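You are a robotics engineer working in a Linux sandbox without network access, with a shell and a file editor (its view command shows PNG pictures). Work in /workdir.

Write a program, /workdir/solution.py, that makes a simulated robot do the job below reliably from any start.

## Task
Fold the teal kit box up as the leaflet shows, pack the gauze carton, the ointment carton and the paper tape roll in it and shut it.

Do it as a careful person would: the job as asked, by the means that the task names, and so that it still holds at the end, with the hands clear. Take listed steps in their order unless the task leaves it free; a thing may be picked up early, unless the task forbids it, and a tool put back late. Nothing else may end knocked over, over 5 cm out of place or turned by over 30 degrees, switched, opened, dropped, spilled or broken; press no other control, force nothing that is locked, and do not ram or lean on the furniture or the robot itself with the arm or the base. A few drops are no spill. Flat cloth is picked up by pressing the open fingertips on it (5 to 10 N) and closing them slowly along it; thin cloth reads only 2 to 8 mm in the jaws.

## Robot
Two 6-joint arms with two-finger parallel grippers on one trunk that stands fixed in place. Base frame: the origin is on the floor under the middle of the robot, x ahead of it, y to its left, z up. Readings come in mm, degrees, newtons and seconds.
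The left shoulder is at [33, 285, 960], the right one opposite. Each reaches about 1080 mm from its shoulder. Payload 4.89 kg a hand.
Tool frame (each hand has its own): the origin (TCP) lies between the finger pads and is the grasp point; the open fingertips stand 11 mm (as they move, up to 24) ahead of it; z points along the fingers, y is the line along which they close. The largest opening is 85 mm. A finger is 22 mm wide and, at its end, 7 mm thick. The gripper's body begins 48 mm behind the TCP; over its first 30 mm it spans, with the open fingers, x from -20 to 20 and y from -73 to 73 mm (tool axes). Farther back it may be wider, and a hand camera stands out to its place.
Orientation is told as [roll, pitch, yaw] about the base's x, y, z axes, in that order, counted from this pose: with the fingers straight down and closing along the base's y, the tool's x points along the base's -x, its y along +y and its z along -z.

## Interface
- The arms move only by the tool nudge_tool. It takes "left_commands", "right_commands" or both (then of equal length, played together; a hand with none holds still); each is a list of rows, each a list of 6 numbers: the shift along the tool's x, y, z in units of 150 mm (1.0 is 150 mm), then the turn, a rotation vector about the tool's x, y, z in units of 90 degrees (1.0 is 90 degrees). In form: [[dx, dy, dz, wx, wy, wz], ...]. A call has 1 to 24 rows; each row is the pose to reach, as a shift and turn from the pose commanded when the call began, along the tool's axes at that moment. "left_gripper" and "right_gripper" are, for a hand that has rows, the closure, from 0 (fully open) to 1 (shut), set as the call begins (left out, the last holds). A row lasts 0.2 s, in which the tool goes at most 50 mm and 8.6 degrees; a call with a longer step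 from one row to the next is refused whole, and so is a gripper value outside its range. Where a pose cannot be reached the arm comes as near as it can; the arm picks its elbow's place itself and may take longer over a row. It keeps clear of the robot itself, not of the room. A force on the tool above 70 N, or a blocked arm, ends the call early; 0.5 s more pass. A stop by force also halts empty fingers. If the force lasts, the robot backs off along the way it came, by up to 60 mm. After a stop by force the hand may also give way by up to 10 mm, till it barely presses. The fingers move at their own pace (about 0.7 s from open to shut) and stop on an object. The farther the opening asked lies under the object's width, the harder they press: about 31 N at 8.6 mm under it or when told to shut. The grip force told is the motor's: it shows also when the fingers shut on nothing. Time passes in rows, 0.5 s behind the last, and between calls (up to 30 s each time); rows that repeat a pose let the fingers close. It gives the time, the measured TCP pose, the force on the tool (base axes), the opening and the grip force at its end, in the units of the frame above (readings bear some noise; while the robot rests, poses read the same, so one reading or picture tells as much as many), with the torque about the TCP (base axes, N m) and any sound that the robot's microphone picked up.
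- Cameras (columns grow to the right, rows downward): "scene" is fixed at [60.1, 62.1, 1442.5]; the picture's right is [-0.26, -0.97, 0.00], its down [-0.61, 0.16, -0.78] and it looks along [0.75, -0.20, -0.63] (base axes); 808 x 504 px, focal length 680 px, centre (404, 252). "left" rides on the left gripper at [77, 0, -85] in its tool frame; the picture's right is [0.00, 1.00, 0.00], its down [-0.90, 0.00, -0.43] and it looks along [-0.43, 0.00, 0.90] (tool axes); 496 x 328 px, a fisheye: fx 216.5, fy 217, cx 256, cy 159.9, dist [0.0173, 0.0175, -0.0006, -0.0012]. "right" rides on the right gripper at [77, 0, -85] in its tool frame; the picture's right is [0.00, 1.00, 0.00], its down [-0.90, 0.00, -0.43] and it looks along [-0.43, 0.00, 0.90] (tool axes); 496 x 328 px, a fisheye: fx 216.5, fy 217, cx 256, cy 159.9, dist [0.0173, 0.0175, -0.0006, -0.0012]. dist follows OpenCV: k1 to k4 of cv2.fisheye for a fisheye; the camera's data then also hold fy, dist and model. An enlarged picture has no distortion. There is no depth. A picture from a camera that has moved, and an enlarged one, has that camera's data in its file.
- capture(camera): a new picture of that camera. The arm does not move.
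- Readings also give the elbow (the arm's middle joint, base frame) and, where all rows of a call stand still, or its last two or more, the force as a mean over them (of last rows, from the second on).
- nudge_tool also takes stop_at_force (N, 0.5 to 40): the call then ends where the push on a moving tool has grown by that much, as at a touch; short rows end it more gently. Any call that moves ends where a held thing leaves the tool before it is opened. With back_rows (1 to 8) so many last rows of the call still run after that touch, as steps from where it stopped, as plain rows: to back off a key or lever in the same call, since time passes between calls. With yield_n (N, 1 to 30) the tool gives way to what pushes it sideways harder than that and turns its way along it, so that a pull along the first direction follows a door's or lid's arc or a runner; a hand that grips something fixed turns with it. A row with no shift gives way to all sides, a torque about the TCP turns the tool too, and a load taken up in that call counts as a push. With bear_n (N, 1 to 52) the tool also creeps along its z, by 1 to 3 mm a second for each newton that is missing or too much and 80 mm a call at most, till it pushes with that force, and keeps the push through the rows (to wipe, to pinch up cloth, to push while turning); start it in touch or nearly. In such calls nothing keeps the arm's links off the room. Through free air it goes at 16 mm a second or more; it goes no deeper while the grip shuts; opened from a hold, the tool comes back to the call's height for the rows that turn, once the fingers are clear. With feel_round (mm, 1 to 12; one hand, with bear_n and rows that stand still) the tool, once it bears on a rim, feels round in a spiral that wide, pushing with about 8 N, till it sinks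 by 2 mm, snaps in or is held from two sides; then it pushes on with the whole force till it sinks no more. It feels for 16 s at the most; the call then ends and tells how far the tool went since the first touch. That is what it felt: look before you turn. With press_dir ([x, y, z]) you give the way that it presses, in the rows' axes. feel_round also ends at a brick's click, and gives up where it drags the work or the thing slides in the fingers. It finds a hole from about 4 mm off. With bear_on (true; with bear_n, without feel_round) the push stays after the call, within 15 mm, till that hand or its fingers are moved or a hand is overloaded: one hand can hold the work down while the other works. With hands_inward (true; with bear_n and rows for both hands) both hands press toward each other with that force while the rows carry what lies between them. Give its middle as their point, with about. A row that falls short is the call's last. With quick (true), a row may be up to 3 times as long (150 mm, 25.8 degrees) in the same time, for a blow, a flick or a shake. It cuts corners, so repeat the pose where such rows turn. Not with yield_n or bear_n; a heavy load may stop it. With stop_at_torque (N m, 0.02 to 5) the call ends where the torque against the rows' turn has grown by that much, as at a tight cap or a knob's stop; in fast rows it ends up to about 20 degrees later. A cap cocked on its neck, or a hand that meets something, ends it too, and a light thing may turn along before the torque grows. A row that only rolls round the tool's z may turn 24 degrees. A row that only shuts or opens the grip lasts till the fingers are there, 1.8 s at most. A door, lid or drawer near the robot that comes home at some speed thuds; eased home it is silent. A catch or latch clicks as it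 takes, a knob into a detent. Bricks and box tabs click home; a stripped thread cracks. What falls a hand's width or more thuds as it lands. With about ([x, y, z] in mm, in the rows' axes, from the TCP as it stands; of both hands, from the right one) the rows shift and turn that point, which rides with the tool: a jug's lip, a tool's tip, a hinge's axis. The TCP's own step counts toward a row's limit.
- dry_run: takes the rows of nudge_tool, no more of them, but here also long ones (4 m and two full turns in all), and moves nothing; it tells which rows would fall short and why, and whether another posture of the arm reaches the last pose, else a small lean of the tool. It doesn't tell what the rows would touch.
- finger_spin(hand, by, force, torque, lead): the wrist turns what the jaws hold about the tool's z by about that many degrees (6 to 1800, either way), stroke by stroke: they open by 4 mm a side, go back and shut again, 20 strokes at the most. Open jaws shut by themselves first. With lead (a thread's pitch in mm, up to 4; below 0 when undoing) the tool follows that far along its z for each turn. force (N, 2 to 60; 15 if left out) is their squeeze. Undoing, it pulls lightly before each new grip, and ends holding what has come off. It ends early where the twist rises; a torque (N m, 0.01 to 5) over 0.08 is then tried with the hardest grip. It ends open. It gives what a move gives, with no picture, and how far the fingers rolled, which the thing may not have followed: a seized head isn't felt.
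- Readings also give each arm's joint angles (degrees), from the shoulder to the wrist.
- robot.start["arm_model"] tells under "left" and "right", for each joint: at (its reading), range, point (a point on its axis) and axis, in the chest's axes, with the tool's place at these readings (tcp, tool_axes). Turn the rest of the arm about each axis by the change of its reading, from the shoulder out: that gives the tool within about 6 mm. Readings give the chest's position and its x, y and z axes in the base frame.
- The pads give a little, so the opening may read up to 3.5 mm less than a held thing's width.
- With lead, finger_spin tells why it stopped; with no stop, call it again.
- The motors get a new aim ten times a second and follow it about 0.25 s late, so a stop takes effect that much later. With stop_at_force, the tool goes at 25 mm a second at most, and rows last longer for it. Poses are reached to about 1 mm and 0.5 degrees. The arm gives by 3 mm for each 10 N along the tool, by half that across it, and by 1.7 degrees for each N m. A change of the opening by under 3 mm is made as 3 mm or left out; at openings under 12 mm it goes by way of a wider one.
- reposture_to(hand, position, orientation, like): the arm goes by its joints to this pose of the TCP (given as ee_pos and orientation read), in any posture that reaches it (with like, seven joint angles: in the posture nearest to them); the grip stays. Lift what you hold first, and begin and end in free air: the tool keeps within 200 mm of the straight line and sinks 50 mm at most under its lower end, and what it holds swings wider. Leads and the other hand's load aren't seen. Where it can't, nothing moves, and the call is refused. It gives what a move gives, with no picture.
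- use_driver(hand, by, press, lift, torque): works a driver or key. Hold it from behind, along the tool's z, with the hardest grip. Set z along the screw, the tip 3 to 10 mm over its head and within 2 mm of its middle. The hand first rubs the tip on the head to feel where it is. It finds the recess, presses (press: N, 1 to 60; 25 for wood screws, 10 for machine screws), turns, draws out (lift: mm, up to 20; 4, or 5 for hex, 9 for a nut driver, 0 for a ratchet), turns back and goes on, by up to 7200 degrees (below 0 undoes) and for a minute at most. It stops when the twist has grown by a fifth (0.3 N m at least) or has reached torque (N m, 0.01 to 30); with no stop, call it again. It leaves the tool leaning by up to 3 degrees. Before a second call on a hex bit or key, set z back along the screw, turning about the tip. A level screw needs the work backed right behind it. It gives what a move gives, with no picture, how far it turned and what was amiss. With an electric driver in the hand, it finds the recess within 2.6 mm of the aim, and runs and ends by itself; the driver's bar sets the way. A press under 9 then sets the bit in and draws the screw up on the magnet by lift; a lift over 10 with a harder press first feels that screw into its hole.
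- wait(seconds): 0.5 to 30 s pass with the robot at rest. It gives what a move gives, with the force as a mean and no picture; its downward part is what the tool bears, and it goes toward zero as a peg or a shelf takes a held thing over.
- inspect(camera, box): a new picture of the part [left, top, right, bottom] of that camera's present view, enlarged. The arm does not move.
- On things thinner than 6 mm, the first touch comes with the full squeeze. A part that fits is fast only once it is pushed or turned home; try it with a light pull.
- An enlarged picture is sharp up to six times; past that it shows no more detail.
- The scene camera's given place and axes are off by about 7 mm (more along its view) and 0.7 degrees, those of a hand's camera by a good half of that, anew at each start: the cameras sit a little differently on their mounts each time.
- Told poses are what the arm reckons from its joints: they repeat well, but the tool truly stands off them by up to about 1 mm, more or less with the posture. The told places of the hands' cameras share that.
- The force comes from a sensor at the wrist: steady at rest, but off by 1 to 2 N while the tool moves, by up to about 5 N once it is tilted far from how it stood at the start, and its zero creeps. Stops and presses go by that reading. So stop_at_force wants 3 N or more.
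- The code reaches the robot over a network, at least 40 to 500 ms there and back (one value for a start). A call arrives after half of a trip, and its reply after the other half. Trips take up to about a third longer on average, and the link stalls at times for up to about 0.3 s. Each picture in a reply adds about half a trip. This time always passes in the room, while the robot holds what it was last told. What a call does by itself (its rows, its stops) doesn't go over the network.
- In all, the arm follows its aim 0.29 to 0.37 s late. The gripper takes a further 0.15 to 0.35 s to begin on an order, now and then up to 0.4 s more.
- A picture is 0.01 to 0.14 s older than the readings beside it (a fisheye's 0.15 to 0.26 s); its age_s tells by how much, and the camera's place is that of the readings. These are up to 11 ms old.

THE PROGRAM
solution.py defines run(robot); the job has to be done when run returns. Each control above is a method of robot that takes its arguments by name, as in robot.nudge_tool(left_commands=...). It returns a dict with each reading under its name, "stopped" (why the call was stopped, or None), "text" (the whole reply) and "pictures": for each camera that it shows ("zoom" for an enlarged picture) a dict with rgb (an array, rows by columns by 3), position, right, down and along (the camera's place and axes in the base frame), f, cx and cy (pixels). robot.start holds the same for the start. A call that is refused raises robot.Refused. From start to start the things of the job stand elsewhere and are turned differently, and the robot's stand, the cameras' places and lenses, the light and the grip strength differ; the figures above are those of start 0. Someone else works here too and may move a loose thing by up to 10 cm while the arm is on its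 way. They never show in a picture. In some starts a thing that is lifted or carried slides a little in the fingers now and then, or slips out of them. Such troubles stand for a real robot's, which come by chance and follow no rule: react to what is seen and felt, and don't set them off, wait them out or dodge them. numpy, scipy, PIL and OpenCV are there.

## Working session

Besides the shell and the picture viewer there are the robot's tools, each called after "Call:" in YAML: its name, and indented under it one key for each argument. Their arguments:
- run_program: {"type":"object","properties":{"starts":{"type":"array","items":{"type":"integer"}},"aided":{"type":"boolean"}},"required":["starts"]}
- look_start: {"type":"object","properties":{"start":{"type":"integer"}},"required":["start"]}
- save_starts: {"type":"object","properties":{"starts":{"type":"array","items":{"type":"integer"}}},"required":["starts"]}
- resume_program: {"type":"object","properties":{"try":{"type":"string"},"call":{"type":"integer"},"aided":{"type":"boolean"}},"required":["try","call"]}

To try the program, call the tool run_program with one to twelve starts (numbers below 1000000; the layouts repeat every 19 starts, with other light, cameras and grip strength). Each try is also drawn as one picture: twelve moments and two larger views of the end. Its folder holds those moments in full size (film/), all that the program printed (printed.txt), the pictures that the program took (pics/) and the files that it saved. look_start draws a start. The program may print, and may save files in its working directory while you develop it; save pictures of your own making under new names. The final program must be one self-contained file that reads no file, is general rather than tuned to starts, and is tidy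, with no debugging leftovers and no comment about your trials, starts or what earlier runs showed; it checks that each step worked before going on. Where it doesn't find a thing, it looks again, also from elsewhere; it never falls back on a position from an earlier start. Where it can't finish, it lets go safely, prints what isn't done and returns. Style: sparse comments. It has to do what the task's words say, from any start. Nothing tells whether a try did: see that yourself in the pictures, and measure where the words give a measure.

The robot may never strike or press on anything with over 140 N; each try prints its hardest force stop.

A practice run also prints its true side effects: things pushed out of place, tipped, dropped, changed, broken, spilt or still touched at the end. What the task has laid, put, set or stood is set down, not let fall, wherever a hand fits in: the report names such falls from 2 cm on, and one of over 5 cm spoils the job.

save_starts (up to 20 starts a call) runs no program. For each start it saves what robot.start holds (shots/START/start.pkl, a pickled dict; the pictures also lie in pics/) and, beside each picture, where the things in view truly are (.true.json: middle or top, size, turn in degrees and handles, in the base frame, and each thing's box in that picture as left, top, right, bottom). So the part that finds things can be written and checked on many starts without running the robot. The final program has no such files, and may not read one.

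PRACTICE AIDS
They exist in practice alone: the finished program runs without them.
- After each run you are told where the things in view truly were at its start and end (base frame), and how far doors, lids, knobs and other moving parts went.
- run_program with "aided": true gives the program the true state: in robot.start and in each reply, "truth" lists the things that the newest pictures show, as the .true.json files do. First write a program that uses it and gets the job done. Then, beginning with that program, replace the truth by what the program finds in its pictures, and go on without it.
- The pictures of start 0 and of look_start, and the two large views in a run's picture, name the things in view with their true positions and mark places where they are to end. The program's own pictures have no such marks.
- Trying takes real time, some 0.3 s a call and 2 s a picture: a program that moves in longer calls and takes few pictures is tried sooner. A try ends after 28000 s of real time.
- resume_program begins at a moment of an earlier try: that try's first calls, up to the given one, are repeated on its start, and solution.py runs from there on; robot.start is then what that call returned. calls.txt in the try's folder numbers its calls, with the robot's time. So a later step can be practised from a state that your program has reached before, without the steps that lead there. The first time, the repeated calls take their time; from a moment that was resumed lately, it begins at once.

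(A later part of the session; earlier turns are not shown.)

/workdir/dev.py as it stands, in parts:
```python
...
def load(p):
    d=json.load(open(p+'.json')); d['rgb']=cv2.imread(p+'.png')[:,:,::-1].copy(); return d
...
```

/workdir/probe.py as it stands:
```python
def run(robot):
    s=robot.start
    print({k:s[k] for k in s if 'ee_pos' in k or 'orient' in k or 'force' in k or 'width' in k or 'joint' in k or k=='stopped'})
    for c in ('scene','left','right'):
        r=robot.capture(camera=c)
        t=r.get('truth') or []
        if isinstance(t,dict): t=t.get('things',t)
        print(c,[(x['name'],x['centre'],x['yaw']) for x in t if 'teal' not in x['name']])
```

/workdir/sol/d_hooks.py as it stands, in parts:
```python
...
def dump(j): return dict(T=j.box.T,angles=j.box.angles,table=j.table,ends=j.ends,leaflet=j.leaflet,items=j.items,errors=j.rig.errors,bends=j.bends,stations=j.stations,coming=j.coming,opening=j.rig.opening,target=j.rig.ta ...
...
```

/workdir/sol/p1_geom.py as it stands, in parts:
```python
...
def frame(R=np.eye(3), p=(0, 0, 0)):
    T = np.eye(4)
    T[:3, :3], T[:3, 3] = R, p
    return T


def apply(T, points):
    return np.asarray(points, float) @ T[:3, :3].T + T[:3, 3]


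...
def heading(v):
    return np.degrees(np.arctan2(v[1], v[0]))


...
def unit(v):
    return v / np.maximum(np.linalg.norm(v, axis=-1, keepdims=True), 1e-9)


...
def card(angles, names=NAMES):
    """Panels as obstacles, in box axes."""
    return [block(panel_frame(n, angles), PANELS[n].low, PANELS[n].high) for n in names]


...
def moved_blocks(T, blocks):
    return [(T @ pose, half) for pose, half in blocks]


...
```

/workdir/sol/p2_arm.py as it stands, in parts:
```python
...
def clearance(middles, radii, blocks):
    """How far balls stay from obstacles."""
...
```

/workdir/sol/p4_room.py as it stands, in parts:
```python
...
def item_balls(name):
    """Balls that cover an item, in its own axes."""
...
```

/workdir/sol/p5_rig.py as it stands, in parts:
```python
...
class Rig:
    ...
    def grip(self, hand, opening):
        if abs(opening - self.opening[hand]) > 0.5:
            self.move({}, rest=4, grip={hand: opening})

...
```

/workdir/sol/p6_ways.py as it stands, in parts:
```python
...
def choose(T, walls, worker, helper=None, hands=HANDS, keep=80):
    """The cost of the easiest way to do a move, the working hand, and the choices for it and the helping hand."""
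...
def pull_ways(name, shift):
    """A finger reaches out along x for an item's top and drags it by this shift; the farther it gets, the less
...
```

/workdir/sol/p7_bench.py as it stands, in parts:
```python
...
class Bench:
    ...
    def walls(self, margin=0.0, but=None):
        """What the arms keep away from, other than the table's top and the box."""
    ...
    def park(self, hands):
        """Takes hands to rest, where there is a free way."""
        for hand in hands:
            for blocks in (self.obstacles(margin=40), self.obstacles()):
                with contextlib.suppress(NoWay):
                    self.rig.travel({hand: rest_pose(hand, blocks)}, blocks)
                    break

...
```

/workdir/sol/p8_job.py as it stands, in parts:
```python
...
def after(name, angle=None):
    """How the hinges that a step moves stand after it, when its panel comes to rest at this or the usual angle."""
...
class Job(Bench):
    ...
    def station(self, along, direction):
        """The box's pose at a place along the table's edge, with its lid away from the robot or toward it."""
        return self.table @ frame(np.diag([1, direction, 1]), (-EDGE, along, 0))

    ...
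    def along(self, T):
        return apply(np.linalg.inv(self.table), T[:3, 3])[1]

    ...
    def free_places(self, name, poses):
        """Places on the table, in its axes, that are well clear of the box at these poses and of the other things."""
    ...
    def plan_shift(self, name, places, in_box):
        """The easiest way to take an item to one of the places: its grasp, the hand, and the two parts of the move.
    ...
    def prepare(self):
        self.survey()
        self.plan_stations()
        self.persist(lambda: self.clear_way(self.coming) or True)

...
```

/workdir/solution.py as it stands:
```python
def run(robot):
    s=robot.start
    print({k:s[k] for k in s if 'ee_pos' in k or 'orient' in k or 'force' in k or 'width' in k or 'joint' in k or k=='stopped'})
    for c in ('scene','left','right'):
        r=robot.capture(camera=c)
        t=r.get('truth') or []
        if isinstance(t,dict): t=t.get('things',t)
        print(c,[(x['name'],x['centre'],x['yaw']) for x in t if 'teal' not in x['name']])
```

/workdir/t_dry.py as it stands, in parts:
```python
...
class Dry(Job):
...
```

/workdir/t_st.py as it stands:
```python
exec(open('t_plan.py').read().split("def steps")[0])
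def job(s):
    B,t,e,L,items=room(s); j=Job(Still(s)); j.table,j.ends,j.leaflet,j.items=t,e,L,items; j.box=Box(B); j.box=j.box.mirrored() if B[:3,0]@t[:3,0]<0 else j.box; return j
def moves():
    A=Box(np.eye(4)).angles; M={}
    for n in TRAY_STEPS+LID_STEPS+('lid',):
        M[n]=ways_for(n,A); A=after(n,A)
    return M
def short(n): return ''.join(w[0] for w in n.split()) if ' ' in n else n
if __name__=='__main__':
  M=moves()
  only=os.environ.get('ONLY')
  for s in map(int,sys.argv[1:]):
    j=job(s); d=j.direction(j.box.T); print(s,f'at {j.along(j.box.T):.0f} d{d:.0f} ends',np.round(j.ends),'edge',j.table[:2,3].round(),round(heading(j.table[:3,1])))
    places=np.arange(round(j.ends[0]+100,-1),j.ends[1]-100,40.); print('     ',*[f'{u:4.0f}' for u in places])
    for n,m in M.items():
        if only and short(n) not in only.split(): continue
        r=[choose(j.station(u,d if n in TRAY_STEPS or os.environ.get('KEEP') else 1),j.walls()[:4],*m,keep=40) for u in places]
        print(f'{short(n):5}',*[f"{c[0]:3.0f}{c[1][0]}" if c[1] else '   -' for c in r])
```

Call:
resume_program:
  try: "084_start126"
  call: 421
  aided: true

```text
start 126: the program ran to its end; ended at 982 s after 3 calls; force stops 0; side effects: none; picture: runs/085_start126/film.png
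truly, at the start (base frame, mm): teal kit box middle [641.0, 252.0, 741.0], turned -114.0 degrees; gauze carton middle [1068.0, 381.0, 751.0], turned -3.0 degrees; teal kit box inside top [643.0, 252.0, 743.0], turned -114.0 degrees; ointment carton middle [1007.0, 240.0, 750.0], turned -10.0 degrees; paper tape roll middle [393.0, 419.0, 749.0], turned -30.0 degrees; leaflet middle [690.0, 539.0, 873.0], turned 0.0 degrees; teal kit box right side middle [594.0, 147.0, 741.0], turned to 0.0 degrees (shut 90.0, open 0.0); teal kit box right back ear middle [683.0, 107.0, 741.0], turned to 0.0 degrees (shut 90.0, open 0.0); teal kit box left front ear middle [597.0, 398.0, 741.0], turned to -0.0 degrees (shut 90.0, open 0.0); teal kit box right front ear middle [503.0, 187.0, 741.0], turned to -0.0 degrees (shut 90.0, open 0.0); teal kit box inner wall middle [502.0, 314.0, 741.0], turned to -0.0 degrees (shut 90.0, open 0.0); teal kit box wall top middle [526.0, 303.0, 741.0], turned to -0.0 degrees (shut 90.0, open 0.0); teal kit box front wall middle [551.0, 292.0, 741.0], turned to -0.0 degrees (shut 90.0, open 0.0); teal kit box right lid wing middle [776.0, 77.0, 741.0], turned to 0.0 degrees (shut 90.0, open 0.0); teal kit box left side middle [688.0, 358.0, 741.0], turned to 0.0 degrees (shut 90.0, open 0.0); teal kit box back wall middle [731.0, 212.0, 741.0], turned to -0.0 degrees (shut 90.0, open 0.0)
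truly, at the end (base frame, mm): teal kit box middle [556.0, 142.0, 741.0], turned -90.0 degrees; gauze carton middle [1068.0, 381.0, 751.0], turned -3.0 degrees; teal kit box inside top [558.0, 142.0, 743.0], turned -90.0 degrees; ointment carton middle [1007.0, 240.0, 750.0], turned -10.0 degrees; paper tape roll middle [393.0, 419.0, 749.0], turned -30.0 degrees; teal kit box lid flap middle [822.0, 142.0, 779.0], turned to 62.9 degrees (shut 90.0, open 0.0); teal kit box left lid wing middle [747.0, 227.0, 772.0], turned to 97.1 degrees (shut 90.0, open 0.0); leaflet middle [690.0, 539.0, 873.0], turned 0.0 degrees; teal kit box lid middle [746.0, 142.0, 754.0], turned to -0.5 degrees (shut 90.0, open 0.0); teal kit box right lid wing middle [748.0, 57.0, 772.0], turned to 96.7 degrees (shut 90.0, open 0.0); teal kit box left back ear middle [625.0, 207.0, 766.0], turned to 93.0 degrees (shut 90.0, open 0.0)
truly, parts that move: teal kit box right side turns from 90 (shut) to 0 (open) degrees: 0 at the start, 0 to 150.9 on the way, 90.5 at the end; teal kit box right back ear turns from 90 (shut) to 0 (open) degrees: 0 at the start, -45.6 to 155 on the way, 92 at the end; teal kit box left front ear turns from 90 (shut) to 0 (open) degrees: -0 at the start, -24.6 to 152.4 on the way, 89.6 at the end; teal kit box right front ear turns from 90 (shut) to 0 (open) degrees: -0 at the start, -45.6 to 158.3 on the way, 89.6 at the end; teal kit box inner wall turns from 90 (shut) to 0 (open) degrees: -0 at the start, -0 to 108.8 on the way, 94.5 at the end; teal kit box wall top turns from 90 (shut) to 0 (open) degrees: -0 at the start, -0 to 98.6 on the way, 84.6 at the end; teal kit box front wall turns from 90 (shut) to 0 (open) degrees: -0 at the start, -0 to 90.7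 on the way, 89.4 at the end; teal kit box right lid wing turns from 90 (shut) to 0 (open) degrees: 0 at the start, 0 to 161 on the way, 96.7 at the end
{'stopped': None, 'left_ee_pos': [1026.5, 377.5, 859.0], 'left_orientation': [0.1, -30.2, 10.2], 'left_force': [0.0, -0.6, 0.2], 'left_mean force': [0.08, -0.84, 0.15], 'left_grip_width': 85.2, 'left_grip_force': 0.1, 'left_joint angles': [-4.7, 63.9, 0.0, 45.3, 139.3, 92.8, 4.7], 'right_ee_pos': [414.9, -406.7, 1166.5], 'right_orientation': [-0.1, 0.1, -19.8], 'right_force': [-0.3, -0.3, -0.3], 'right_mean force': [-0.45, -0.23, -0.22], 'right_grip_width': 35.3, 'right_grip_force': 0.1, 'right_joint angles': [-20.0, -21.9, 0.0, 103.9, 81.9, 90.1, -0.1], "left joints allow a turn about the tool's z of": [180.0, -170.0], "right joints allow a turn about the tool's z of": [170.0, -170.0]}
scene [('gauze carton', [1068.0, 381.0, 751.0], -3.0), ('ointment carton', [1007.0, 240.0, 750.0], -10.0), ('paper tape roll', [393.0, 419.0, 749.0], -30.0), ('leaflet', [690.0, 539.0, 873.0], 0.0)]
left [('gauze carton', [1068.0, 381.0, 751.0], -3.0), ('ointment carton', [1007.0, 240.0, 750.0], -10.0), ('paper tape roll', [393.0, 419.0, 749.0], -30.0), ('leaflet', [690.0, 539.0, 873.0], 0.0)]
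right [('gauze carton', [1068.0, 381.0, 751.0], -3.0), ('ointment carton', [1007.0, 240.0, 750.0], -10.0), ('paper tape roll', [393.0, 419.0, 749.0], -30.0), ('leaflet', [690.0, 539.0, 873.0], 0.0)]
```

```bash
cd /workdir && cmp probe.py solution.py && echo "probe in place"
```

```text
probe in place
```

Call:
resume_program:
  try: "084_start126"
  call: 426
  aided: true

```text
start 126: the program ran to its end; ended at 988 s after 3 calls; force stops 0; side effects: none; picture: runs/086_start126/film.png
truly, at the start (base frame, mm): teal kit box middle [641.0, 252.0, 741.0], turned -114.0 degrees; gauze carton middle [1068.0, 381.0, 751.0], turned -3.0 degrees; teal kit box inside top [643.0, 252.0, 743.0], turned -114.0 degrees; ointment carton middle [1007.0, 240.0, 750.0], turned -10.0 degrees; paper tape roll middle [393.0, 419.0, 749.0], turned -30.0 degrees; leaflet middle [690.0, 539.0, 873.0], turned 0.0 degrees; teal kit box right side middle [594.0, 147.0, 741.0], turned to 0.0 degrees (shut 90.0, open 0.0); teal kit box right back ear middle [683.0, 107.0, 741.0], turned to 0.0 degrees (shut 90.0, open 0.0); teal kit box left front ear middle [597.0, 398.0, 741.0], turned to -0.0 degrees (shut 90.0, open 0.0); teal kit box right front ear middle [503.0, 187.0, 741.0], turned to -0.0 degrees (shut 90.0, open 0.0); teal kit box inner wall middle [502.0, 314.0, 741.0], turned to -0.0 degrees (shut 90.0, open 0.0); teal kit box wall top middle [526.0, 303.0, 741.0], turned to -0.0 degrees (shut 90.0, open 0.0); teal kit box front wall middle [551.0, 292.0, 741.0], turned to -0.0 degrees (shut 90.0, open 0.0); teal kit box right lid wing middle [776.0, 77.0, 741.0], turned to 0.0 degrees (shut 90.0, open 0.0); teal kit box left side middle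 [688.0, 358.0, 741.0], turned to 0.0 degrees (shut 90.0, open 0.0); teal kit box back wall middle [731.0, 212.0, 741.0], turned to -0.0 degrees (shut 90.0, open 0.0)
truly, at the end (base frame, mm): teal kit box middle [556.0, 142.0, 741.0], turned -90.0 degrees; gauze carton middle [1069.0, 458.0, 751.0], turned -6.0 degrees; teal kit box inside top [558.0, 142.0, 743.0], turned -90.0 degrees; ointment carton middle [1007.0, 240.0, 750.0], turned -10.0 degrees; paper tape roll middle [393.0, 419.0, 749.0], turned -30.0 degrees; teal kit box lid flap middle [822.0, 142.0, 779.0], turned to 62.9 degrees (shut 90.0, open 0.0); teal kit box left lid wing middle [747.0, 227.0, 772.0], turned to 97.1 degrees (shut 90.0, open 0.0); teal kit box lid middle [746.0, 142.0, 754.0], turned to -0.5 degrees (shut 90.0, open 0.0); leaflet middle [690.0, 539.0, 873.0], turned 0.0 degrees
truly, parts that move: teal kit box right side turns from 90 (shut) to 0 (open) degrees: 0 at the start, 0 to 0 on the way, 0 at the end; teal kit box right back ear turns from 90 (shut) to 0 (open) degrees: 0 at the start, 0 to 0 on the way, 0 at the end; teal kit box left front ear turns from 90 (shut) to 0 (open) degrees: -0 at the start, -0 to -0 on the way, -0 at the end; teal kit box right front ear turns from 90 (shut) to 0 (open) degrees: -0 at the start, -0 to -0 on the way, -0 at the end; teal kit box inner wall turns from 90 (shut) to 0 (open) degrees: -0 at the start, -0 to -0 on the way, -0 at the end; teal kit box wall top turns from 90 (shut) to 0 (open) degrees: -0 at the start, -0 to -0 on the way, -0 at the end; teal kit box front wall turns from 90 (shut) to 0 (open) degrees: -0 at the start, -0 to -0 on the way, -0 at the end; teal kit box right lid wing turns from 90 (shut) to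 0 (open) degrees: 0 at the start, 0 to 96.7 on the way, 96.7 at the end
{'stopped': "stopped in row 4 (left hand): the force on the tool changed by as much as was asked; the commanded pose now lies on the row's line, as far along as the tool got", 'left_ee_pos': [1064.1, 381.4, 769.1], 'left_orientation': [0.3, -30.4, 10.0], 'left_force': [0.3, -0.4, 1.2], 'left_grip_width': 85.2, 'left_grip_force': 0.3, 'left_joint angles': [-4.7, 78.2, 0.0, 29.6, 138.1, 93.0, 4.6], 'right_ee_pos': [414.9, -406.6, 1166.4], 'right_orientation': [-0.1, 0.1, -19.8], 'right_force': [-0.3, -0.2, -0.2], 'right_grip_width': 35.3, 'right_grip_force': 0.0, 'right_joint angles': [-19.9, -21.9, 0.0, 103.9, 81.9, 90.1, -0.1], "left joints allow a turn about the tool's z of": [180.0, -170.0], "right joints allow a turn about the tool's z of": [170.0, -170.0]}
scene [('gauze carton', [1069.0, 458.0, 751.0], -6.0), ('ointment carton', [1007.0, 240.0, 750.0], -10.0), ('paper tape roll', [393.0, 419.0, 749.0], -30.0), ('leaflet', [690.0, 539.0, 873.0], 0.0)]
left [('gauze carton', [1069.0, 458.0, 751.0], -6.0), ('ointment carton', [1007.0, 240.0, 750.0], -10.0), ('paper tape roll', [393.0, 419.0, 749.0], -30.0), ('leaflet', [690.0, 539.0, 873.0], 0.0)]
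right [('gauze carton', [1069.0, 458.0, 751.0], -6.0), ('ointment carton', [1007.0, 240.0, 750.0], -10.0), ('paper tape roll', [393.0, 419.0, 749.0], -30.0), ('leaflet', [690.0, 539.0, 873.0], 0.0)]
```

```bash
cd /workdir && cp final_084.py solution.py && cat t_plan.py | head -40; cat t_dry.py
```

```text
exec(open('tb.py').read())
def room(s):
    f=f'/tmp/room{s}.pkl'
    if not os.path.exists(f):
        rig,V,b=first(s); t=find_edge(b,V); T=truth(s); t[2,3]=740; b.T[2,3]=740
        items={n:frame(rot(T[n]['yaw']*Z),[*T[n]['centre'][:2],740]) for n in SIZES}
        e=find_ends(t,V,np.vstack([b.corners()]+[P[:3,3] for P in items.values()]))
        e[0]=e[1]-990
        pickle.dump((b.T,t,e,find_leaflet(t,V),items),open(f,'wb'))
    return pickle.load(open(f,'rb'))
def steps():
    A=dict.fromkeys(NAMES[1:],0.); S={}
    def T(n,f):
        t0=time.time(); S[n]=f(); print(n,[len(w.choices) for w in S[n] if w],round(time.time()-t0,1),end='; ')
    T('fs',lambda:(flip_ways(A,'far side',160,0),seesaw_ways(A,'far side',160,0))); A=A|{'far side':88,'far front ear':-26,'far back ear':-26}
    T('ns',lambda:(flip_ways(A,'near side',160,0),press_ways(on_card((0,0,0),(-20,0,1)),swept(A,'near side',155)))); A=A|{'near side':88,'near front ear':-26,'near back ear':-26}
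    for e in ('far back','near back','far front','near front'):
        n=e+' ear'; sx=-1 if 'far' in e else 1; sy=1 if 'back' in e else -1
        T(e,lambda:(ear_ways(A,n,156),press_ways(on_card((-10*sx,-20*sy,0),(-35*sx,-35*sy,1.5)),swept(A,n,156)))); A=A|{n:92}
    T('fw',lambda:(lift_ways(A,'front',90),press_ways(on_card((10,-10,0),(0,25,1)),swept(A,'front',90)))); A=A|{'front':48}
    T('ro',lambda:(roll_ways(A),press_ways(on_card((0,25,0),(0,45,1)),swept(A,'front',90)))); A=A|{'front':90,'top':90,'inner':90}
    T('bw',lambda:(lift_ways(A,'back',90),press_ways(on_card((10,5,0),(0,-20,1)),swept(A,'back',90)))); A=A|{'back':30}
    B=A|{'back':0}
    T('fg',lambda:(flip_ways(B,'far wing',166,204),seesaw_ways(A,'far wing',166,204))); A=B|{'far wing':98}
    T('ng',lambda:(flip_ways(A,'near wing',166,204),press_ways(on_card((0,204,0),(-20,200,1)),swept(A,'near wing',166)))); A=A|{'near wing':98}
    T('fl',lambda:(lift_ways(A,'flap',115),press_ways(on_card((0,215,0),(-10,190,1)),swept(A,'flap',115)))); A=A|{'flap':58}
    T('sh',lambda:(shut_ways(A),guide_ways(A)))
    print(); return S
if __name__=='__main__':
    S=steps()
    for s in map(int,sys.argv[1:]):
        B,t,e,L,items=room(s); inv=np.linalg.inv(t)
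        far=1 if t[0,1]>0 else 0
        walls=[block(t,(-900,-2000,-700),(-520,2000,1500)),block(L,(0,-220,-60),(330,220,5)),block(t,(-900,e[1],-700),(900,e[1]+300,1500)) if far else block(t,(-900,e[0]-300,-700),(900,e[0],1500))]
        print('start',s,'ends',np.round(e),'box',apply(inv,B[:3,3]).round(),{n[0]:apply(inv,P[:3,3])[:2].round().tolist() for n,P in items.items()},list(S))
        for u in np.arange(e[0]+100,e[1]-290,60):
            t0=time.time(); r=[choose(t@frame(p=(-EDGE,u,0)),walls,*w) for w in S.values()]
            print(f'{u:5.0f}',*[f"{c[0]:3.0f}{c[1][0]}" if c[1] else '  --' for c in r],round(time.time()-t0,1))
exec(open('t_st.py').read().rsplit("if __name__",1)[0])
import traceback
class Ghost:
    Refused=KeyError
    def __init__(s,n): s.start=pickle.load(open(f'shots/{n}/start.pkl','rb')); s.d={k:v for k,v in s.start.items() if k!='pictures'}; s.d['text']=''; s.job=None; s.n=0; s.rows=0; s.reset()
    def reset(s): s.least={}
    def wait(s,seconds): return s.d
    def nudge_tool(s,**k):
        s.n+=1; d=dict(s.d); d['stopped']=None; d['text']=''; arms={}; j=s.job
        for h in HANDS:
            P=j.rig.pose(h); rows=np.array(k[h+'_commands']); Q=np.array([P@frame(rot(r[3:]*90),r[:3]*150) for r in rows]); s.rows+=len(rows)/2
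            if h+'_gripper' in k: d[h+'_grip_width']=85*(1-k[h+'_gripper'])
            d[h+'_ee_pos']=Q[-1][:3,3]; d[h+'_orientation']=Rotation.from_matrix(Q[-1][:3,:3]@DOWN).as_euler('xyz',degrees=True)
            a=arms[h]=Posture(h,Q,d[h+'_grip_width'],j.rig.load[h]); W=j.walls(); q=joints(h,Q)
            for n,v in (('leaf',a.room(W[3:4])),('wall',a.room(W[:3])),('own',a.own_room()),('q',np.minimum(q-JOINT_LOW,JOINT_HIGH-q))): s.least[n]=min(s.least.get(n,999),v.min())
        s.least['arms']=min(s.least.get('arms',999),ball_gaps(arms['left'].balls,arms['left'].shy_radii,arms['right'].balls,arms['right'].shy_radii).min())
        s.d=d; return d
class Dry(Job):
    def __init__(s,n):
        g=Ghost(n); super().__init__(g); g.job=s; j=job(n); s.table,s.ends,s.leaflet,s.items,s.box=j.table,j.ends,j.leaflet,j.items,j.box
        s.rig.look=lambda *a:None; s.rig.squeeze=lambda h:10; s.log=[]
    def survey(s):
        for h in HANDS: s.rig.grip(h,0)
        k=0
        for h in HANDS: s.park([OTHER[h]]); k+=len(s.look_round(h,apply(s.box.T,55*Y),(400,400,400,260)))
        s.park(HANDS); s.log.append(f'views{k}')
    def locate(s,*a,**k): pass
    def sight(s,*a): pass
    def press(s,poses,force=15):
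        s.rig.move({h:shifted(p,-5*Z) for h,p in poses.items()}); s.rig.heard+='click'*(force==18)*2; return dict.fromkeys(poses,5.)
    def note_trouble(s,e): s.log.append('TROUBLE '+str(e)[:40]+' '+'/'.join(f.name for f in traceback.extract_tb(e.__traceback__)[-3:]))
    def plan(s,*a,**k):
        P=Job.plan(s,*a,**k); s.log.append(P[0][0][0]) if V else 0; return P
    def shift_item(s,n,P,*a):
        Job.shift_item(s,n,P,*a); s.log.append('moved '+n[0]) if not a else 0
V=os.environ.get('V')
if __name__=='__main__':
  for n in map(int,sys.argv[1:]):
    j=Dry(n); g=j.rig.robot; t0=time.process_time(); out=[]
    steps=[('prep',j.prepare)]+[(short(m),j.fold_panel,m) for m in STEPS[:-1]]+[(m[0].upper(),j.put_in,m) for m in SIZES]+[('close',j.close),('go',j.let_go)]
    for name,f,*a in steps:
        g.reset(); j.log=[]
        try:
            f(*a)
            if os.environ.get('BP') and name!='go': j.log.append(f'bp{len(j.better_pictures(apply(j.box.T,40*Y)))}')
        except Failed as e: out.append(f'{name} FAILED {e} {j.log[:2]}'); break
        low={k:round(v) for k,v in g.least.items() if v<{'leaf':6,'wall':10,'own':5,'q':0,'arms':3}[k]}
        if low or j.log: out.append(f"{name}:{' '.join(j.log)}{low or ''}")
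    print(n,f'calls {g.n} rows {g.rows:.0f} cpu {time.process_time()-t0:.0f}',[round(j.along(T)) for T in list(j.stations.values())[::-1]][::2],'; '.join(out),flush=True)
```

```bash
cd /workdir && export OMP_NUM_THREADS=1 && cat tb.py && cat > t_far.py <<'EOF'
exec(open('t_dry.py').read().rsplit("if __name__",1)[0])
def folded():
    A=Box(np.eye(4)).angles
    for n in STEPS[:-1]: A=A|after(n)|(LID_FLAT if n in LID_STEPS else {})
    return A
if __name__=='__main__':
    j=Dry(12); print(j.table.round(2),j.ends,j.leaflet[:3,3])
    j.box=Box(j.station(j.along(frame(p=(556,142,740))),1),folded()); print(j.box.T[:3,3])
    for p in ((1068,381),(1069,420),(1069,440),(1069,458),(1075,465),(1069,480)):
        j.items[GAUZE]=frame(rot(-6*Z),(*p,740))
        try: P=j.plan_shift(GAUZE,TRAY_PLACES[GAUZE],True)
        except NoWay as e: P=None; print(e)
        print(p,P and (P[0].lean,P[0].turn,P[1]))
        place=j.items[GAUZE][:3,3]
        way = apply(j.table, j.free_places(GAUZE, [j.box.T])[0][:3]) - place; print('  way',way.round())
        way = unit(way * [1, 1, 0]) * np.clip(np.linalg.norm(way), 40, 110)
        T = frame(rot(heading(place - ARM_BASE * [1, np.sign(place[1]), 1]) * Z), place)
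        print('  pull',choose(T,j.walls(but=GAUZE),pull_ways(GAUZE,way@T[:3,:3])))
EOF
python t_far.py
```

```text
import pickle,json,time,sys,glob,os
for p in sorted(glob.glob('sol/p[1-8]*.py')):
    if 'survey' not in p: exec(compile(open(p).read(),p,'exec'))
np.set_printoptions(suppress=True,precision=1,linewidth=200)
class Still:
    def __init__(s,n): s.start=pickle.load(open(f'shots/{n}/start.pkl','rb'))
def truth(s):
    T={}
    for c in ('scene','left','right'):
        for t in json.load(open(f'shots/{s}/pics/000_{c}.true.json'))['things']: T[t['name']]=t
    return T
def sheet(I,cols,w,h=.64,name='/tmp/a.png'):
    I=[cv2.resize(np.clip(np.nan_to_num(i),0,255).astype(np.uint8),(w,int(w*h)),interpolation=cv2.INTER_AREA) for i in I]
    while len(I)%cols: I.append(I[0]*0)
    cv2.imwrite(name,np.vstack([np.hstack(I[k:k+cols]) for k in range(0,len(I),cols)])[:,:,::-1])
def first(s):
    f=f'/tmp/first{s}.pkl'
    rig=Rig(Still(s)); V=list(rig.first_view.values())
    if os.path.exists(f):
        T,E=pickle.load(open(f,'rb')); rig.errors.update(E); return rig,V,Box(T)
    b=search_box(Box(frame(p=teal_patch(V[0],740))),V,110,range(0,360,8))
    b,sd=fit_box(b,V,reaches=(20,12,8,5,3,2),cameras=rig.errors,height=20)
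    pickle.dump((b.T,rig.errors),open(f,'wb'))
    return rig,V,b
def restored(run,call=None):
    f=sorted(glob.glob(f'runs/{run}*/states.pkl'))[0]; S=pickle.load(open(f,'rb')); d=S[call or max(S)]; s=int(f.split('start')[1].split('/')[0].split('_')[0])%19
    j=Job(Still(s)); j.box=Box(np.array(d['T']),d['angles']); j.table=np.array(d['table']); j.ends=d['ends']; j.leaflet=np.array(d['leaflet'])
    j.items={k:None if v is None else np.array(v) for k,v in d['items'].items()}; j.rig.opening.update(d['opening']); j.rig.target={h:np.array(v) for h,v in d['target'].items()}; j.rig.aim=dict(j.rig.target)
    j.stations={k:np.array(T) for k,T in d['stations'].items()}; j.coming=[np.array(T) for T in d['coming']]; return j
[[ -0.    1.    0.  679. ]
 [ -1.   -0.    0.   94.5]
 [  0.    0.    1.  740. ]
 [  0.    0.    0.    1. ]] [np.float64(-498.5605605264634), np.float64(491.4394394735366)] [691.6 446.6 740. ]
[556.  140.8 740. ]
(1068, 381) (-30, 0, 'left')
  way [-697.  154.    0.]
  pull (np.float64(1.8220152953929485), 'left', (0.3, 60, -30, -15), None)
(1069, 420) None
  way [-698.  115.    0.]
  pull (np.float64(5.299212038986363), 'left', (0.3, 60, -30, -15), None)
(1069, 440) None
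  way [-698.   95.    0.]
  pull (np.float64(13.923086143880308), 'left', (0.15, 240, -30, -15), None)
(1069, 458) None
  way [-698.   77.    0.]
  pull (1000.0, None, None, None)
(1075, 465) None
  way [-704.   70.    0.]
  pull (1000.0, None, None, None)
(1069, 480) None
  way [-698.   55.    0.]
  pull (1000.0, None, None, None)
```

```bash
cd /workdir && export OMP_NUM_THREADS=1 && cat > t_mv.py <<'EOF'
exec(open('t_far.py').read().rsplit("if __name__",1)[0])
def scene(n):
    f=f'exp/scene{n}.pkl'; j=Dry(n)
    if not os.path.exists(f):
        j.prepare(); pickle.dump((j.stations,j.items),open(f,'wb'))
    j=Dry(n); j.stations,j.items=pickle.load(open(f,'rb')); j.box=Box(j.stations['lid'],folded())
    for h in HANDS: j.rig.grip(h,0)
    j.park(HANDS); return j
def moved(j,name):
    P=j.items[name]; B=item_balls(name); R=np.random.default_rng(1)
    for a in range(0,360,45):
        Q=frame(rot(R.uniform(-15,15)*Z)@P[:3,:3],P[:3,3]+95*rot(a*Z)[0]); L=apply(np.linalg.inv(j.table),Q[:3,3])
        if L[0]<-25 and j.ends[0]+25<L[1] and clearance(apply(Q,B[:,:3]),B[:,3],j.walls(but=name)+moved_blocks(j.box.T,card(j.box.angles)))>12: yield a,Q,L
if __name__=='__main__':
    for n in map(int,sys.argv[1:]):
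        j=scene(n); out=[]; cnt=0; t0=time.time()
        for name in SIZES:
            P=j.items[name]
            for a,Q,L in list(moved(j,name)):
                j.items[name]=Q; cnt+=1
                try: ok=j.plan_shift(name,TRAY_PLACES[name][::3],True)
                except NoWay: ok='lid'
                if not ok: out.append(f'{name[0]}{a}({L[0]:.0f},{L[1]-j.ends[1]:.0f})')
            j.items[name]=P
        print(n,cnt,round(time.time()-t0),*out,flush=True)
EOF
nohup python t_mv.py $(seq 0 18) > mv.txt 2>&1 &
sleep 240; cat mv.txt
```

```text
0 18 2 o0(-293,-76) o315(-322,-143)
1 19 3
```

```bash
cd /workdir && awk '{printf "%s:%d:%s ", $1,$2,substr($4,1,1)}' runs/084_start134/calls.txt | cut -c1-7000; echo; grep -v "nudge_tool$\|inspect$\|capture$\|wait$" runs/084_start134/calls.txt | head
```

```text
1:6:n 2:9:n 3:12:n 4:18:n 5:20:n 6:20:c 7:23:n 8:24:c 9:28:n 10:28:c 11:35:n 12:36:n 13:37:c 14:42:n 15:48:n 16:50:n 17:51:c 18:54:n 19:54:c 20:59:n 21:59:c 22:65:n 23:67:n 24:67:c 25:71:n 26:71:c 27:72:i 28:86:n 29:88:n 30:91:n 31:94:n 32:124:i 33:125:i 34:127:n 35:133:n 36:139:n 37:140:n 38:141:c 39:147:n 40:153:n 41:153:c 42:159:n 43:159:c 44:166:n 45:168:n 46:168:i 47:169:i 48:169:c 49:173:n 50:175:n 51:177:n 52:179:n 53:182:n 54:184:n 55:187:n 56:193:n 57:197:n 58:201:n 59:204:n 60:206:n 61:209:n 62:210:i 63:210:i 64:211:i 65:212:i 66:212:i 67:213:c 68:218:n 69:222:n 70:228:n 71:230:n 72:230:i 73:231:c 74:232:c 75:234:n 76:237:n 77:241:n 78:244:n 79:245:i 80:245:c 81:246:c 82:249:n 83:251:n 84:252:i 85:252:c 86:253:c 87:256:n 88:258:n 89:260:n 90:262:n 91:265:n 92:266:i 93:266:c 94:267:c 95:271:n 96:277:n 97:283:n 98:286:n 99:288:n 100:289:i 101:289:i 102:290:c 103:294:n 104:297:n 105:300:n 106:302:n 107:308:n 108:319:w 109:322:n 110:324:n 111:327:n 112:328:i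 113:328:i 114:329:c 115:334:n 116:338:n 117:341:n 118:341:i 119:342:c 120:343:i 121:346:n 122:348:n 123:350:n 124:352:n 125:355:n 126:357:n 127:363:n 128:366:n 129:377:w 130:380:n 131:382:n 132:385:n 133:385:i 134:386:c 135:386:c 136:394:n 137:398:n 138:404:n 139:405:n 140:406:i 141:406:c 142:407:i 143:410:n 144:412:n 145:414:n 146:416:n 147:419:n 148:420:n 149:426:n 150:428:n 151:439:w 152:442:n 153:446:n 154:449:n 155:450:i 156:450:c 157:451:i 158:455:n 159:458:n 160:458:i 161:459:c 162:459:i 163:462:n 164:465:n 165:466:n 166:468:n 167:471:n 168:472:n 169:478:n 170:480:n 171:491:w 172:494:n 173:498:n 174:501:n 175:502:i 176:502:c 177:503:c 178:510:n 179:513:n 180:515:n 181:516:i 182:516:c 183:517:c 184:520:n 185:522:n 186:524:n 187:527:n 188:530:n 189:530:i 190:530:c 191:531:c 192:535:n 193:538:n 194:538:i 195:539:c 196:539:c 197:542:n 198:544:n 199:546:n 200:549:n 201:550:n 202:556:n 203:558:n 204:569:w 205:572:n 206:576:n 207:579:n 208:580:i 209:580:c 210:581:c 211:588:n 212:593:n 213:599:n 214:605:n 215:607:n 216:608:i 217:608:c 218:609:c 219:612:n 220:614:n 221:616:n 222:618:n 223:620:n 224:625:n 225:628:n 226:639:w 227:642:n 228:646:n 229:649:n 230:650:i 231:650:c 232:651:c 233:657:n 234:663:n 235:668:n 236:669:i 237:669:c 238:670:i 239:673:n 240:675:n 241:677:n 242:680:n 243:682:n 244:687:n 245:690:n 246:694:n 247:697:n 248:697:i 249:698:c 250:698:i 251:707:n 252:713:n 253:714:n 254:719:n 255:720:i 256:720:c 257:721:i 258:724:n 259:726:n 260:728:n 261:730:n 262:732:n 263:738:n 264:742:n 265:745:n 266:747:n 267:750:n 268:750:i 269:751:c 270:751:c 271:756:n 272:760:n 273:762:n 274:762:i 275:763:c 276:764:i 277:767:n 278:769:n 279:771:n 280:773:n 281:775:n 282:779:n 283:781:n 284:783:n 285:785:n 286:787:n 287:788:n 288:791:n 289:793:n 290:796:n 291:798:n 292:801:n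 293:802:n 294:806:n 295:808:n 296:809:i 297:810:i 298:810:c 299:815:n 300:817:n 301:822:n 302:823:i 303:823:i 304:824:i 305:826:n 306:829:n 307:831:n 308:833:n 309:833:i 310:834:i 311:835:i 312:843:n 313:846:n 314:848:n 315:848:i 316:849:i 317:849:i 318:852:n 319:855:n 320:861:n 321:867:n 322:868:n 323:871:n 324:874:n 325:874:i 326:875:i 327:875:i 328:878:n 329:884:n 330:890:n 331:891:n 332:897:n 333:898:n 334:899:i 335:900:c 336:900:c 337:903:n 338:905:n 339:907:n 340:910:n 341:912:n 342:917:n 343:920:n 344:924:n 345:927:n 346:928:i 347:928:c 348:929:i 349:935:n 350:941:n 351:946:n 352:947:i 353:947:c 354:948:c 355:951:n 356:953:n 357:955:n 358:961:n 359:963:n 360:972:w 361:976:n 362:979:n 363:979:i 364:980:c 365:980:i 366:987:n 367:989:n 368:994:n 369:996:n 370:997:i 371:997:i 372:998:i 373:1001:n 374:1004:n 375:1008:n 376:1010:n 377:1013:n 378:1013:i 379:1014:i 380:1015:i 381:1018:n 382:1022:n 383:1028:n 384:1030:n 385:1032:n 386:1032:i 387:1033:i 388:1034:c 389:1037:n 390:1041:n 391:1044:n 392:1048:n 393:1048:i 394:1049:i 395:1049:c 396:1053:n 397:1059:n 398:1063:n 399:1064:i 400:1064:i 401:1065:c 402:1069:n 403:1072:n 404:1074:n 405:1077:n 406:1083:n 407:1094:w 408:1097:n 409:1100:n 410:1103:n 411:1103:i 412:1104:i 413:1105:c 414:1109:n 415:1111:n 416:1111:i 417:1112:i 418:1112:c 419:1115:n 420:1118:n 421:1121:n 422:1123:n 423:1126:n 424:1126:i 425:1127:i 426:1128:c 427:1132:n 428:1134:n 429:1139:n 430:1143:n 431:1143:i 432:1144:c 433:1144:i 434:1147:n 435:1150:n 436:1151:n 437:1153:n 438:1156:n 439:1158:n 440:1164:n 441:1167:n 442:1178:w 443:1181:n 444:1184:n 445:1186:n 446:1187:i 447:1187:c 448:1188:i 449:1192:n 450:1194:n 451:1195:i 452:1195:c 453:1196:i 454:1199:n 455:1201:n 456:1203:n 457:1205:n 458:1208:n 459:1210:n 460:1216:n 461:1227:w 462:1230:n 463:1234:n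 464:1237:n 465:1237:i 466:1238:i 467:1238:i 468:1245:n 469:1246:n 470:1252:n 471:1254:n 472:1254:i 473:1255:i 474:1255:c 475:1259:n 476:1261:n 477:1263:n 478:1265:n 479:1268:n 480:1270:n 481:1273:n 482:1279:n 483:1282:n 484:1282:i 485:1283:i 486:1284:i 487:1286:n 488:1289:n 489:1292:n 490:1295:n 491:1298:n 492:1298:i 493:1299:i 494:1299:i 495:1300:i 496:1301:i 497:1301:c 498:1308:n 499:1314:n 500:1317:n 501:1319:n 502:1319:i 503:1320:i 504:1320:c 505:1324:n 506:1326:n 507:1329:n 508:1331:n 509:1333:n 510:1335:n 511:1338:n 512:1344:n 513:1348:n 514:1348:i 515:1349:i 516:1349:c 517:1353:n 518:1356:n 519:1358:n 520:1361:n 521:1361:i 522:1362:i 523:1362:c 524:1363:i 525:1364:i 526:1365:c 527:1370:n 528:1372:n 529:1372:i 530:1373:c 531:1373:c 532:1376:n 533:1378:n 534:1381:n 535:1383:n 536:1385:n 537:1387:n 538:1390:n 539:1396:n 540:1402:n 541:1403:n 542:1403:i 543:1404:c 544:1404:i 545:1408:n 546:1411:n 547:1413:n 548:1416:n 549:1416:i 550:1417:c 551:1418:i 552:1418:i 553:1419:c 554:1420:i 555:1420:i 556:1421:c 557:1422:i 558:1423:i 559:1423:c 560:1424:i 561:1425:i 562:1426:c 563:1427:i 564:1430:n 565:1433:n 566:1438:n 567:1440:n 568:1441:i 569:1441:i 570:1442:i 571:1444:n 572:1447:n 573:1449:n 574:1452:n 575:1454:n 576:1460:n 577:1463:n 578:1466:n 579:1471:n 580:1475:n 581:1477:n 582:1481:n 583:1482:i 584:1483:i 585:1483:i 586:1489:n 587:1494:n 588:1494:i 589:1495:i 590:1495:i 591:1498:n 592:1502:n 593:1504:n 594:1506:n 595:1507:i 596:1507:i 597:1508:i 598:1514:n 599:1517:n 
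```

View /workdir/runs/084_start134/film.png

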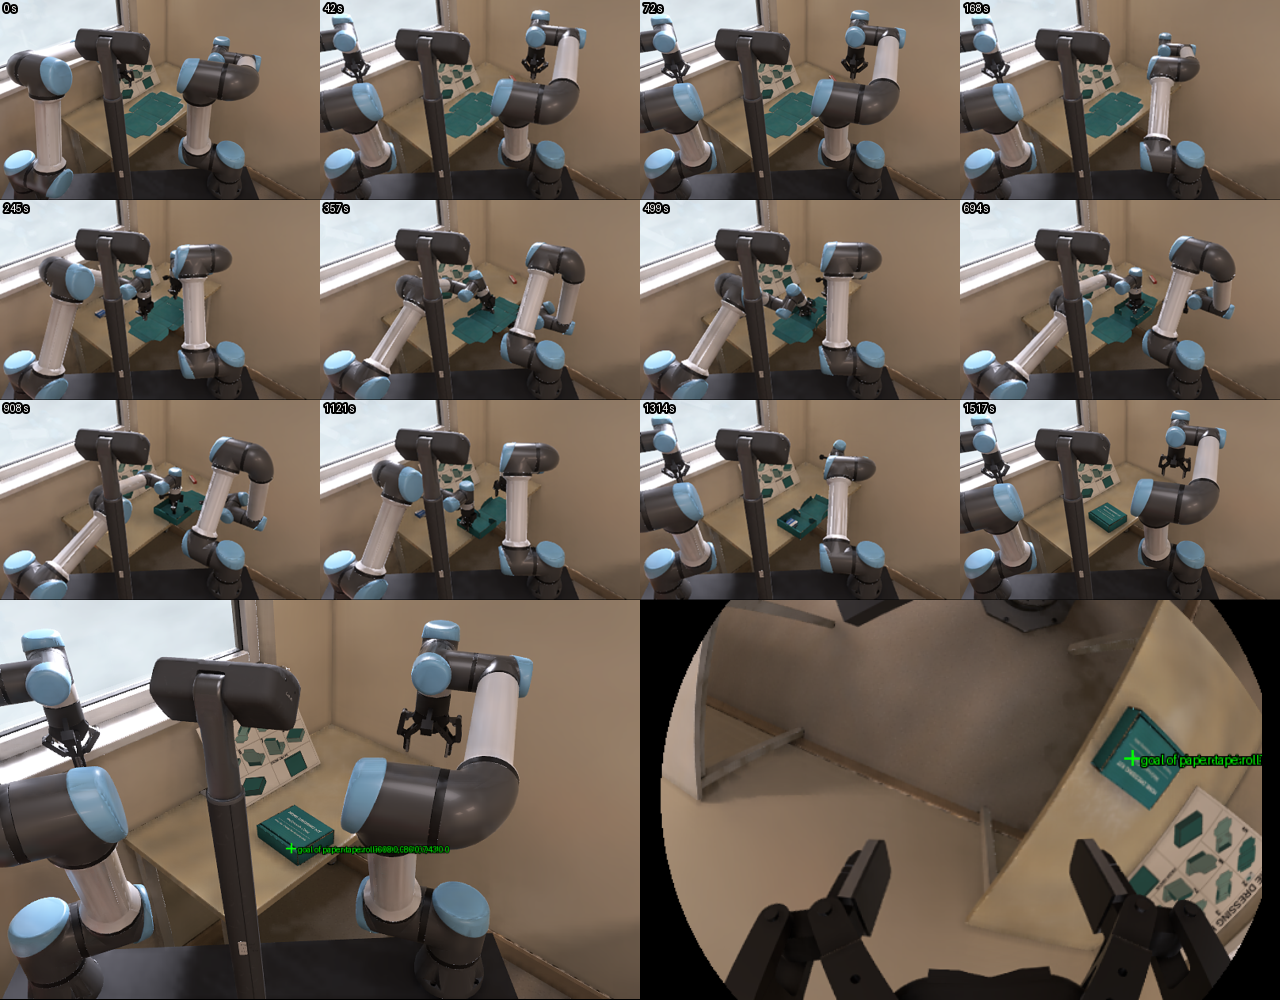

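```bash
cd /workdir && cp probe.py solution.py && cat mv.txt
```

```text
0 18 2 o0(-293,-76) o315(-322,-143)
1 19 3
```

Call:
resume_program:
  try: "084_start134"
  call: 390
  aided: true

```text
start 134: the program ran to its end; ended at 1044 s after 3 calls; force stops 0; side effects: w kit lid is still touched; picture: runs/087_start134/film.png
truly, at the start (base frame, mm): teal kit box middle [726.0, -142.0, 741.0], turned 52.0 degrees; gauze carton middle [911.0, -460.0, 751.0], turned 143.0 degrees; teal kit box inside top [725.0, -141.0, 743.0], turned 52.0 degrees; ointment carton middle [1048.0, -430.0, 750.0], turned -166.0 degrees; paper tape roll middle [417.0, 70.0, 749.0], turned 71.0 degrees; teal kit box lid flap middle [507.0, 32.0, 741.0], turned to 0.0 degrees (shut 90.0, open 0.0); teal kit box lid middle [576.0, -23.0, 741.0], turned to 0.0 degrees (shut 90.0, open 0.0); teal kit box right lid wing middle [639.0, 61.0, 741.0], turned to 0.0 degrees (shut 90.0, open 0.0); teal kit box back wall middle [649.0, -81.0, 741.0], turned to -0.0 degrees (shut 90.0, open 0.0); teal kit box left lid wing middle [509.0, -104.0, 741.0], turned to 0.0 degrees (shut 90.0, open 0.0); teal kit box right back ear middle [721.0, 9.0, 741.0], turned to 0.0 degrees (shut 90.0, open 0.0); teal kit box left back ear middle [578.0, -172.0, 741.0], turned to 0.0 degrees (shut 90.0, open 0.0); teal kit box right side middle [798.0, -51.0, 741.0], turned to 0.0 degrees (shut 90.0, open 0.0); teal kit box left side middle [655.0, -232.0, 741.0], turned to 0.0 degrees (shut 90.0, open 0.0); teal kit box left front ear middle [733.0, -294.0, 741.0], turned to -0.0 degrees (shut 90.0, open 0.0); leaflet middle [952.0, 31.0, 873.0], turned -45.0 degrees
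truly, at the end (base frame, mm): teal kit box middle [547.0, -137.0, 754.0], turned -135.0 degrees; gauze carton middle [675.0, 210.0, 751.0], turned 135.0 degrees; teal kit box inside top [548.0, -139.0, 756.0], turned -135.0 degrees; ointment carton middle [1048.0, -430.0, 750.0], turned -166.0 degrees; teal kit box lid middle [683.0, -271.0, 747.0], turned to -0.0 degrees (shut 90.0, open 0.0); teal kit box left lid wing middle [759.0, -199.0, 758.0], turned to 0.0 degrees (shut 90.0, open 0.0); teal kit box right lid wing middle [612.0, -347.0, 735.0], turned to 0.3 degrees (shut 90.0, open 0.0); teal kit box lid flap middle [746.0, -333.0, 747.0], turned to 0.7 degrees (shut 90.0, open 0.0); teal kit box back wall middle [617.0, -205.0, 747.0], turned to 6.1 degrees (shut 90.0, open 0.0); teal kit box right back ear middle [551.0, -235.0, 764.0], turned to 92.3 degrees (shut 90.0, open 0.0); teal kit box left back ear middle [642.0, -144.0, 778.0], turned to 90.8 degrees (shut 90.0, open 0.0); teal kit box left side middle [611.0, -76.0, 788.0], turned to 90.1 degrees (shut 90.0, open 0.0); teal kit box right side middle [483.0, -206.0, 768.0], turned to 89.5 degrees (shut 90.0, open 0.0); leaflet middle [964.0, 31.0, 873.0], turned -45.0 degrees; teal kit box inner wall middle [499.0, -94.0, 786.0], turned to 96.0 degrees (shut 90.0, open 0.0); teal kit box wall top middle [496.0, -95.0, 810.0], turned to 83.1 degrees (shut 90.0, open 0.0)
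truly, parts that move: teal kit box lid flap turns from 90 (shut) to 0 (open) degrees: 0 at the start, 0 to 0.7 on the way, 0.7 at the end; teal kit box lid turns from 90 (shut) to 0 (open) degrees: 0 at the start, -2.6 to 0.1 on the way, -0 at the end; teal kit box right lid wing turns from 90 (shut) to 0 (open) degrees: 0 at the start, 0 to 0.3 on the way, 0.3 at the end; teal kit box back wall turns from 90 (shut) to 0 (open) degrees: -0 at the start, -0.4 to 90.6 on the way, 6.1 at the end; teal kit box left lid wing turns from 90 (shut) to 0 (open) degrees: 0 at the start, 0 to 0 on the way, 0 at the end; teal kit box right back ear turns from 90 (shut) to 0 (open) degrees: 0 at the start, -27.9 to 155.8 on the way, 92.3 at the end; teal kit box left back ear turns from 90 (shut) to 0 (open) degrees: 0 at the start, -41.3 to 152.9 on the way, 90.8 at the end; teal kit box right side turns from 90 (shut) to 0 (open) degrees: 0 at the start, 0 to 146.6 on the way, 89.5 at the end
{'stopped': 'stopped in row 11 (left hand): the arm was blocked (forearm on something outside); the commanded pose is now the measured one', 'left_ee_pos': [791.4, -161.3, 793.0], 'left_orientation': [30.7, -34.9, -135.4], 'left_force': [1.7, 0.4, -1.5], 'left_grip_width': 0.0, 'left_grip_force': 18.5, 'left_joint angles': [20.1, 67.1, 0.0, 52.8, 139.5, 48.5, -97.9], 'right_ee_pos': [671.7, -306.5, 758.1], 'right_orientation': [-6.9, -19.6, 137.7], 'right_force': [-2.9, 0.3, 4.3], 'right_grip_width': 85.3, 'right_grip_force': 0.9, 'right_joint angles': [-8.5, 39.3, 0.0, 96.7, 123.4, 73.5, -146.9], "left joints allow a turn about the tool's z of": [70.0, -270.0], "right joints allow a turn about the tool's z of": [320.0, -20.0]}
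scene [('gauze carton', [675.0, 210.0, 751.0], 135.0), ('ointment carton', [1048.0, -430.0, 750.0], -166.0), ('paper tape roll', [417.0, 70.0, 749.0], 71.0), ('leaflet', [964.0, 31.0, 873.0], -45.0)]
left [('gauze carton', [675.0, 210.0, 751.0], 135.0), ('ointment carton', [1048.0, -430.0, 750.0], -166.0), ('paper tape roll', [417.0, 70.0, 749.0], 71.0), ('leaflet', [964.0, 31.0, 873.0], -45.0)]
right [('gauze carton', [675.0, 210.0, 751.0], 135.0), ('ointment carton', [1048.0, -430.0, 750.0], -166.0), ('leaflet', [964.0, 31.0, 873.0], -45.0)]
```

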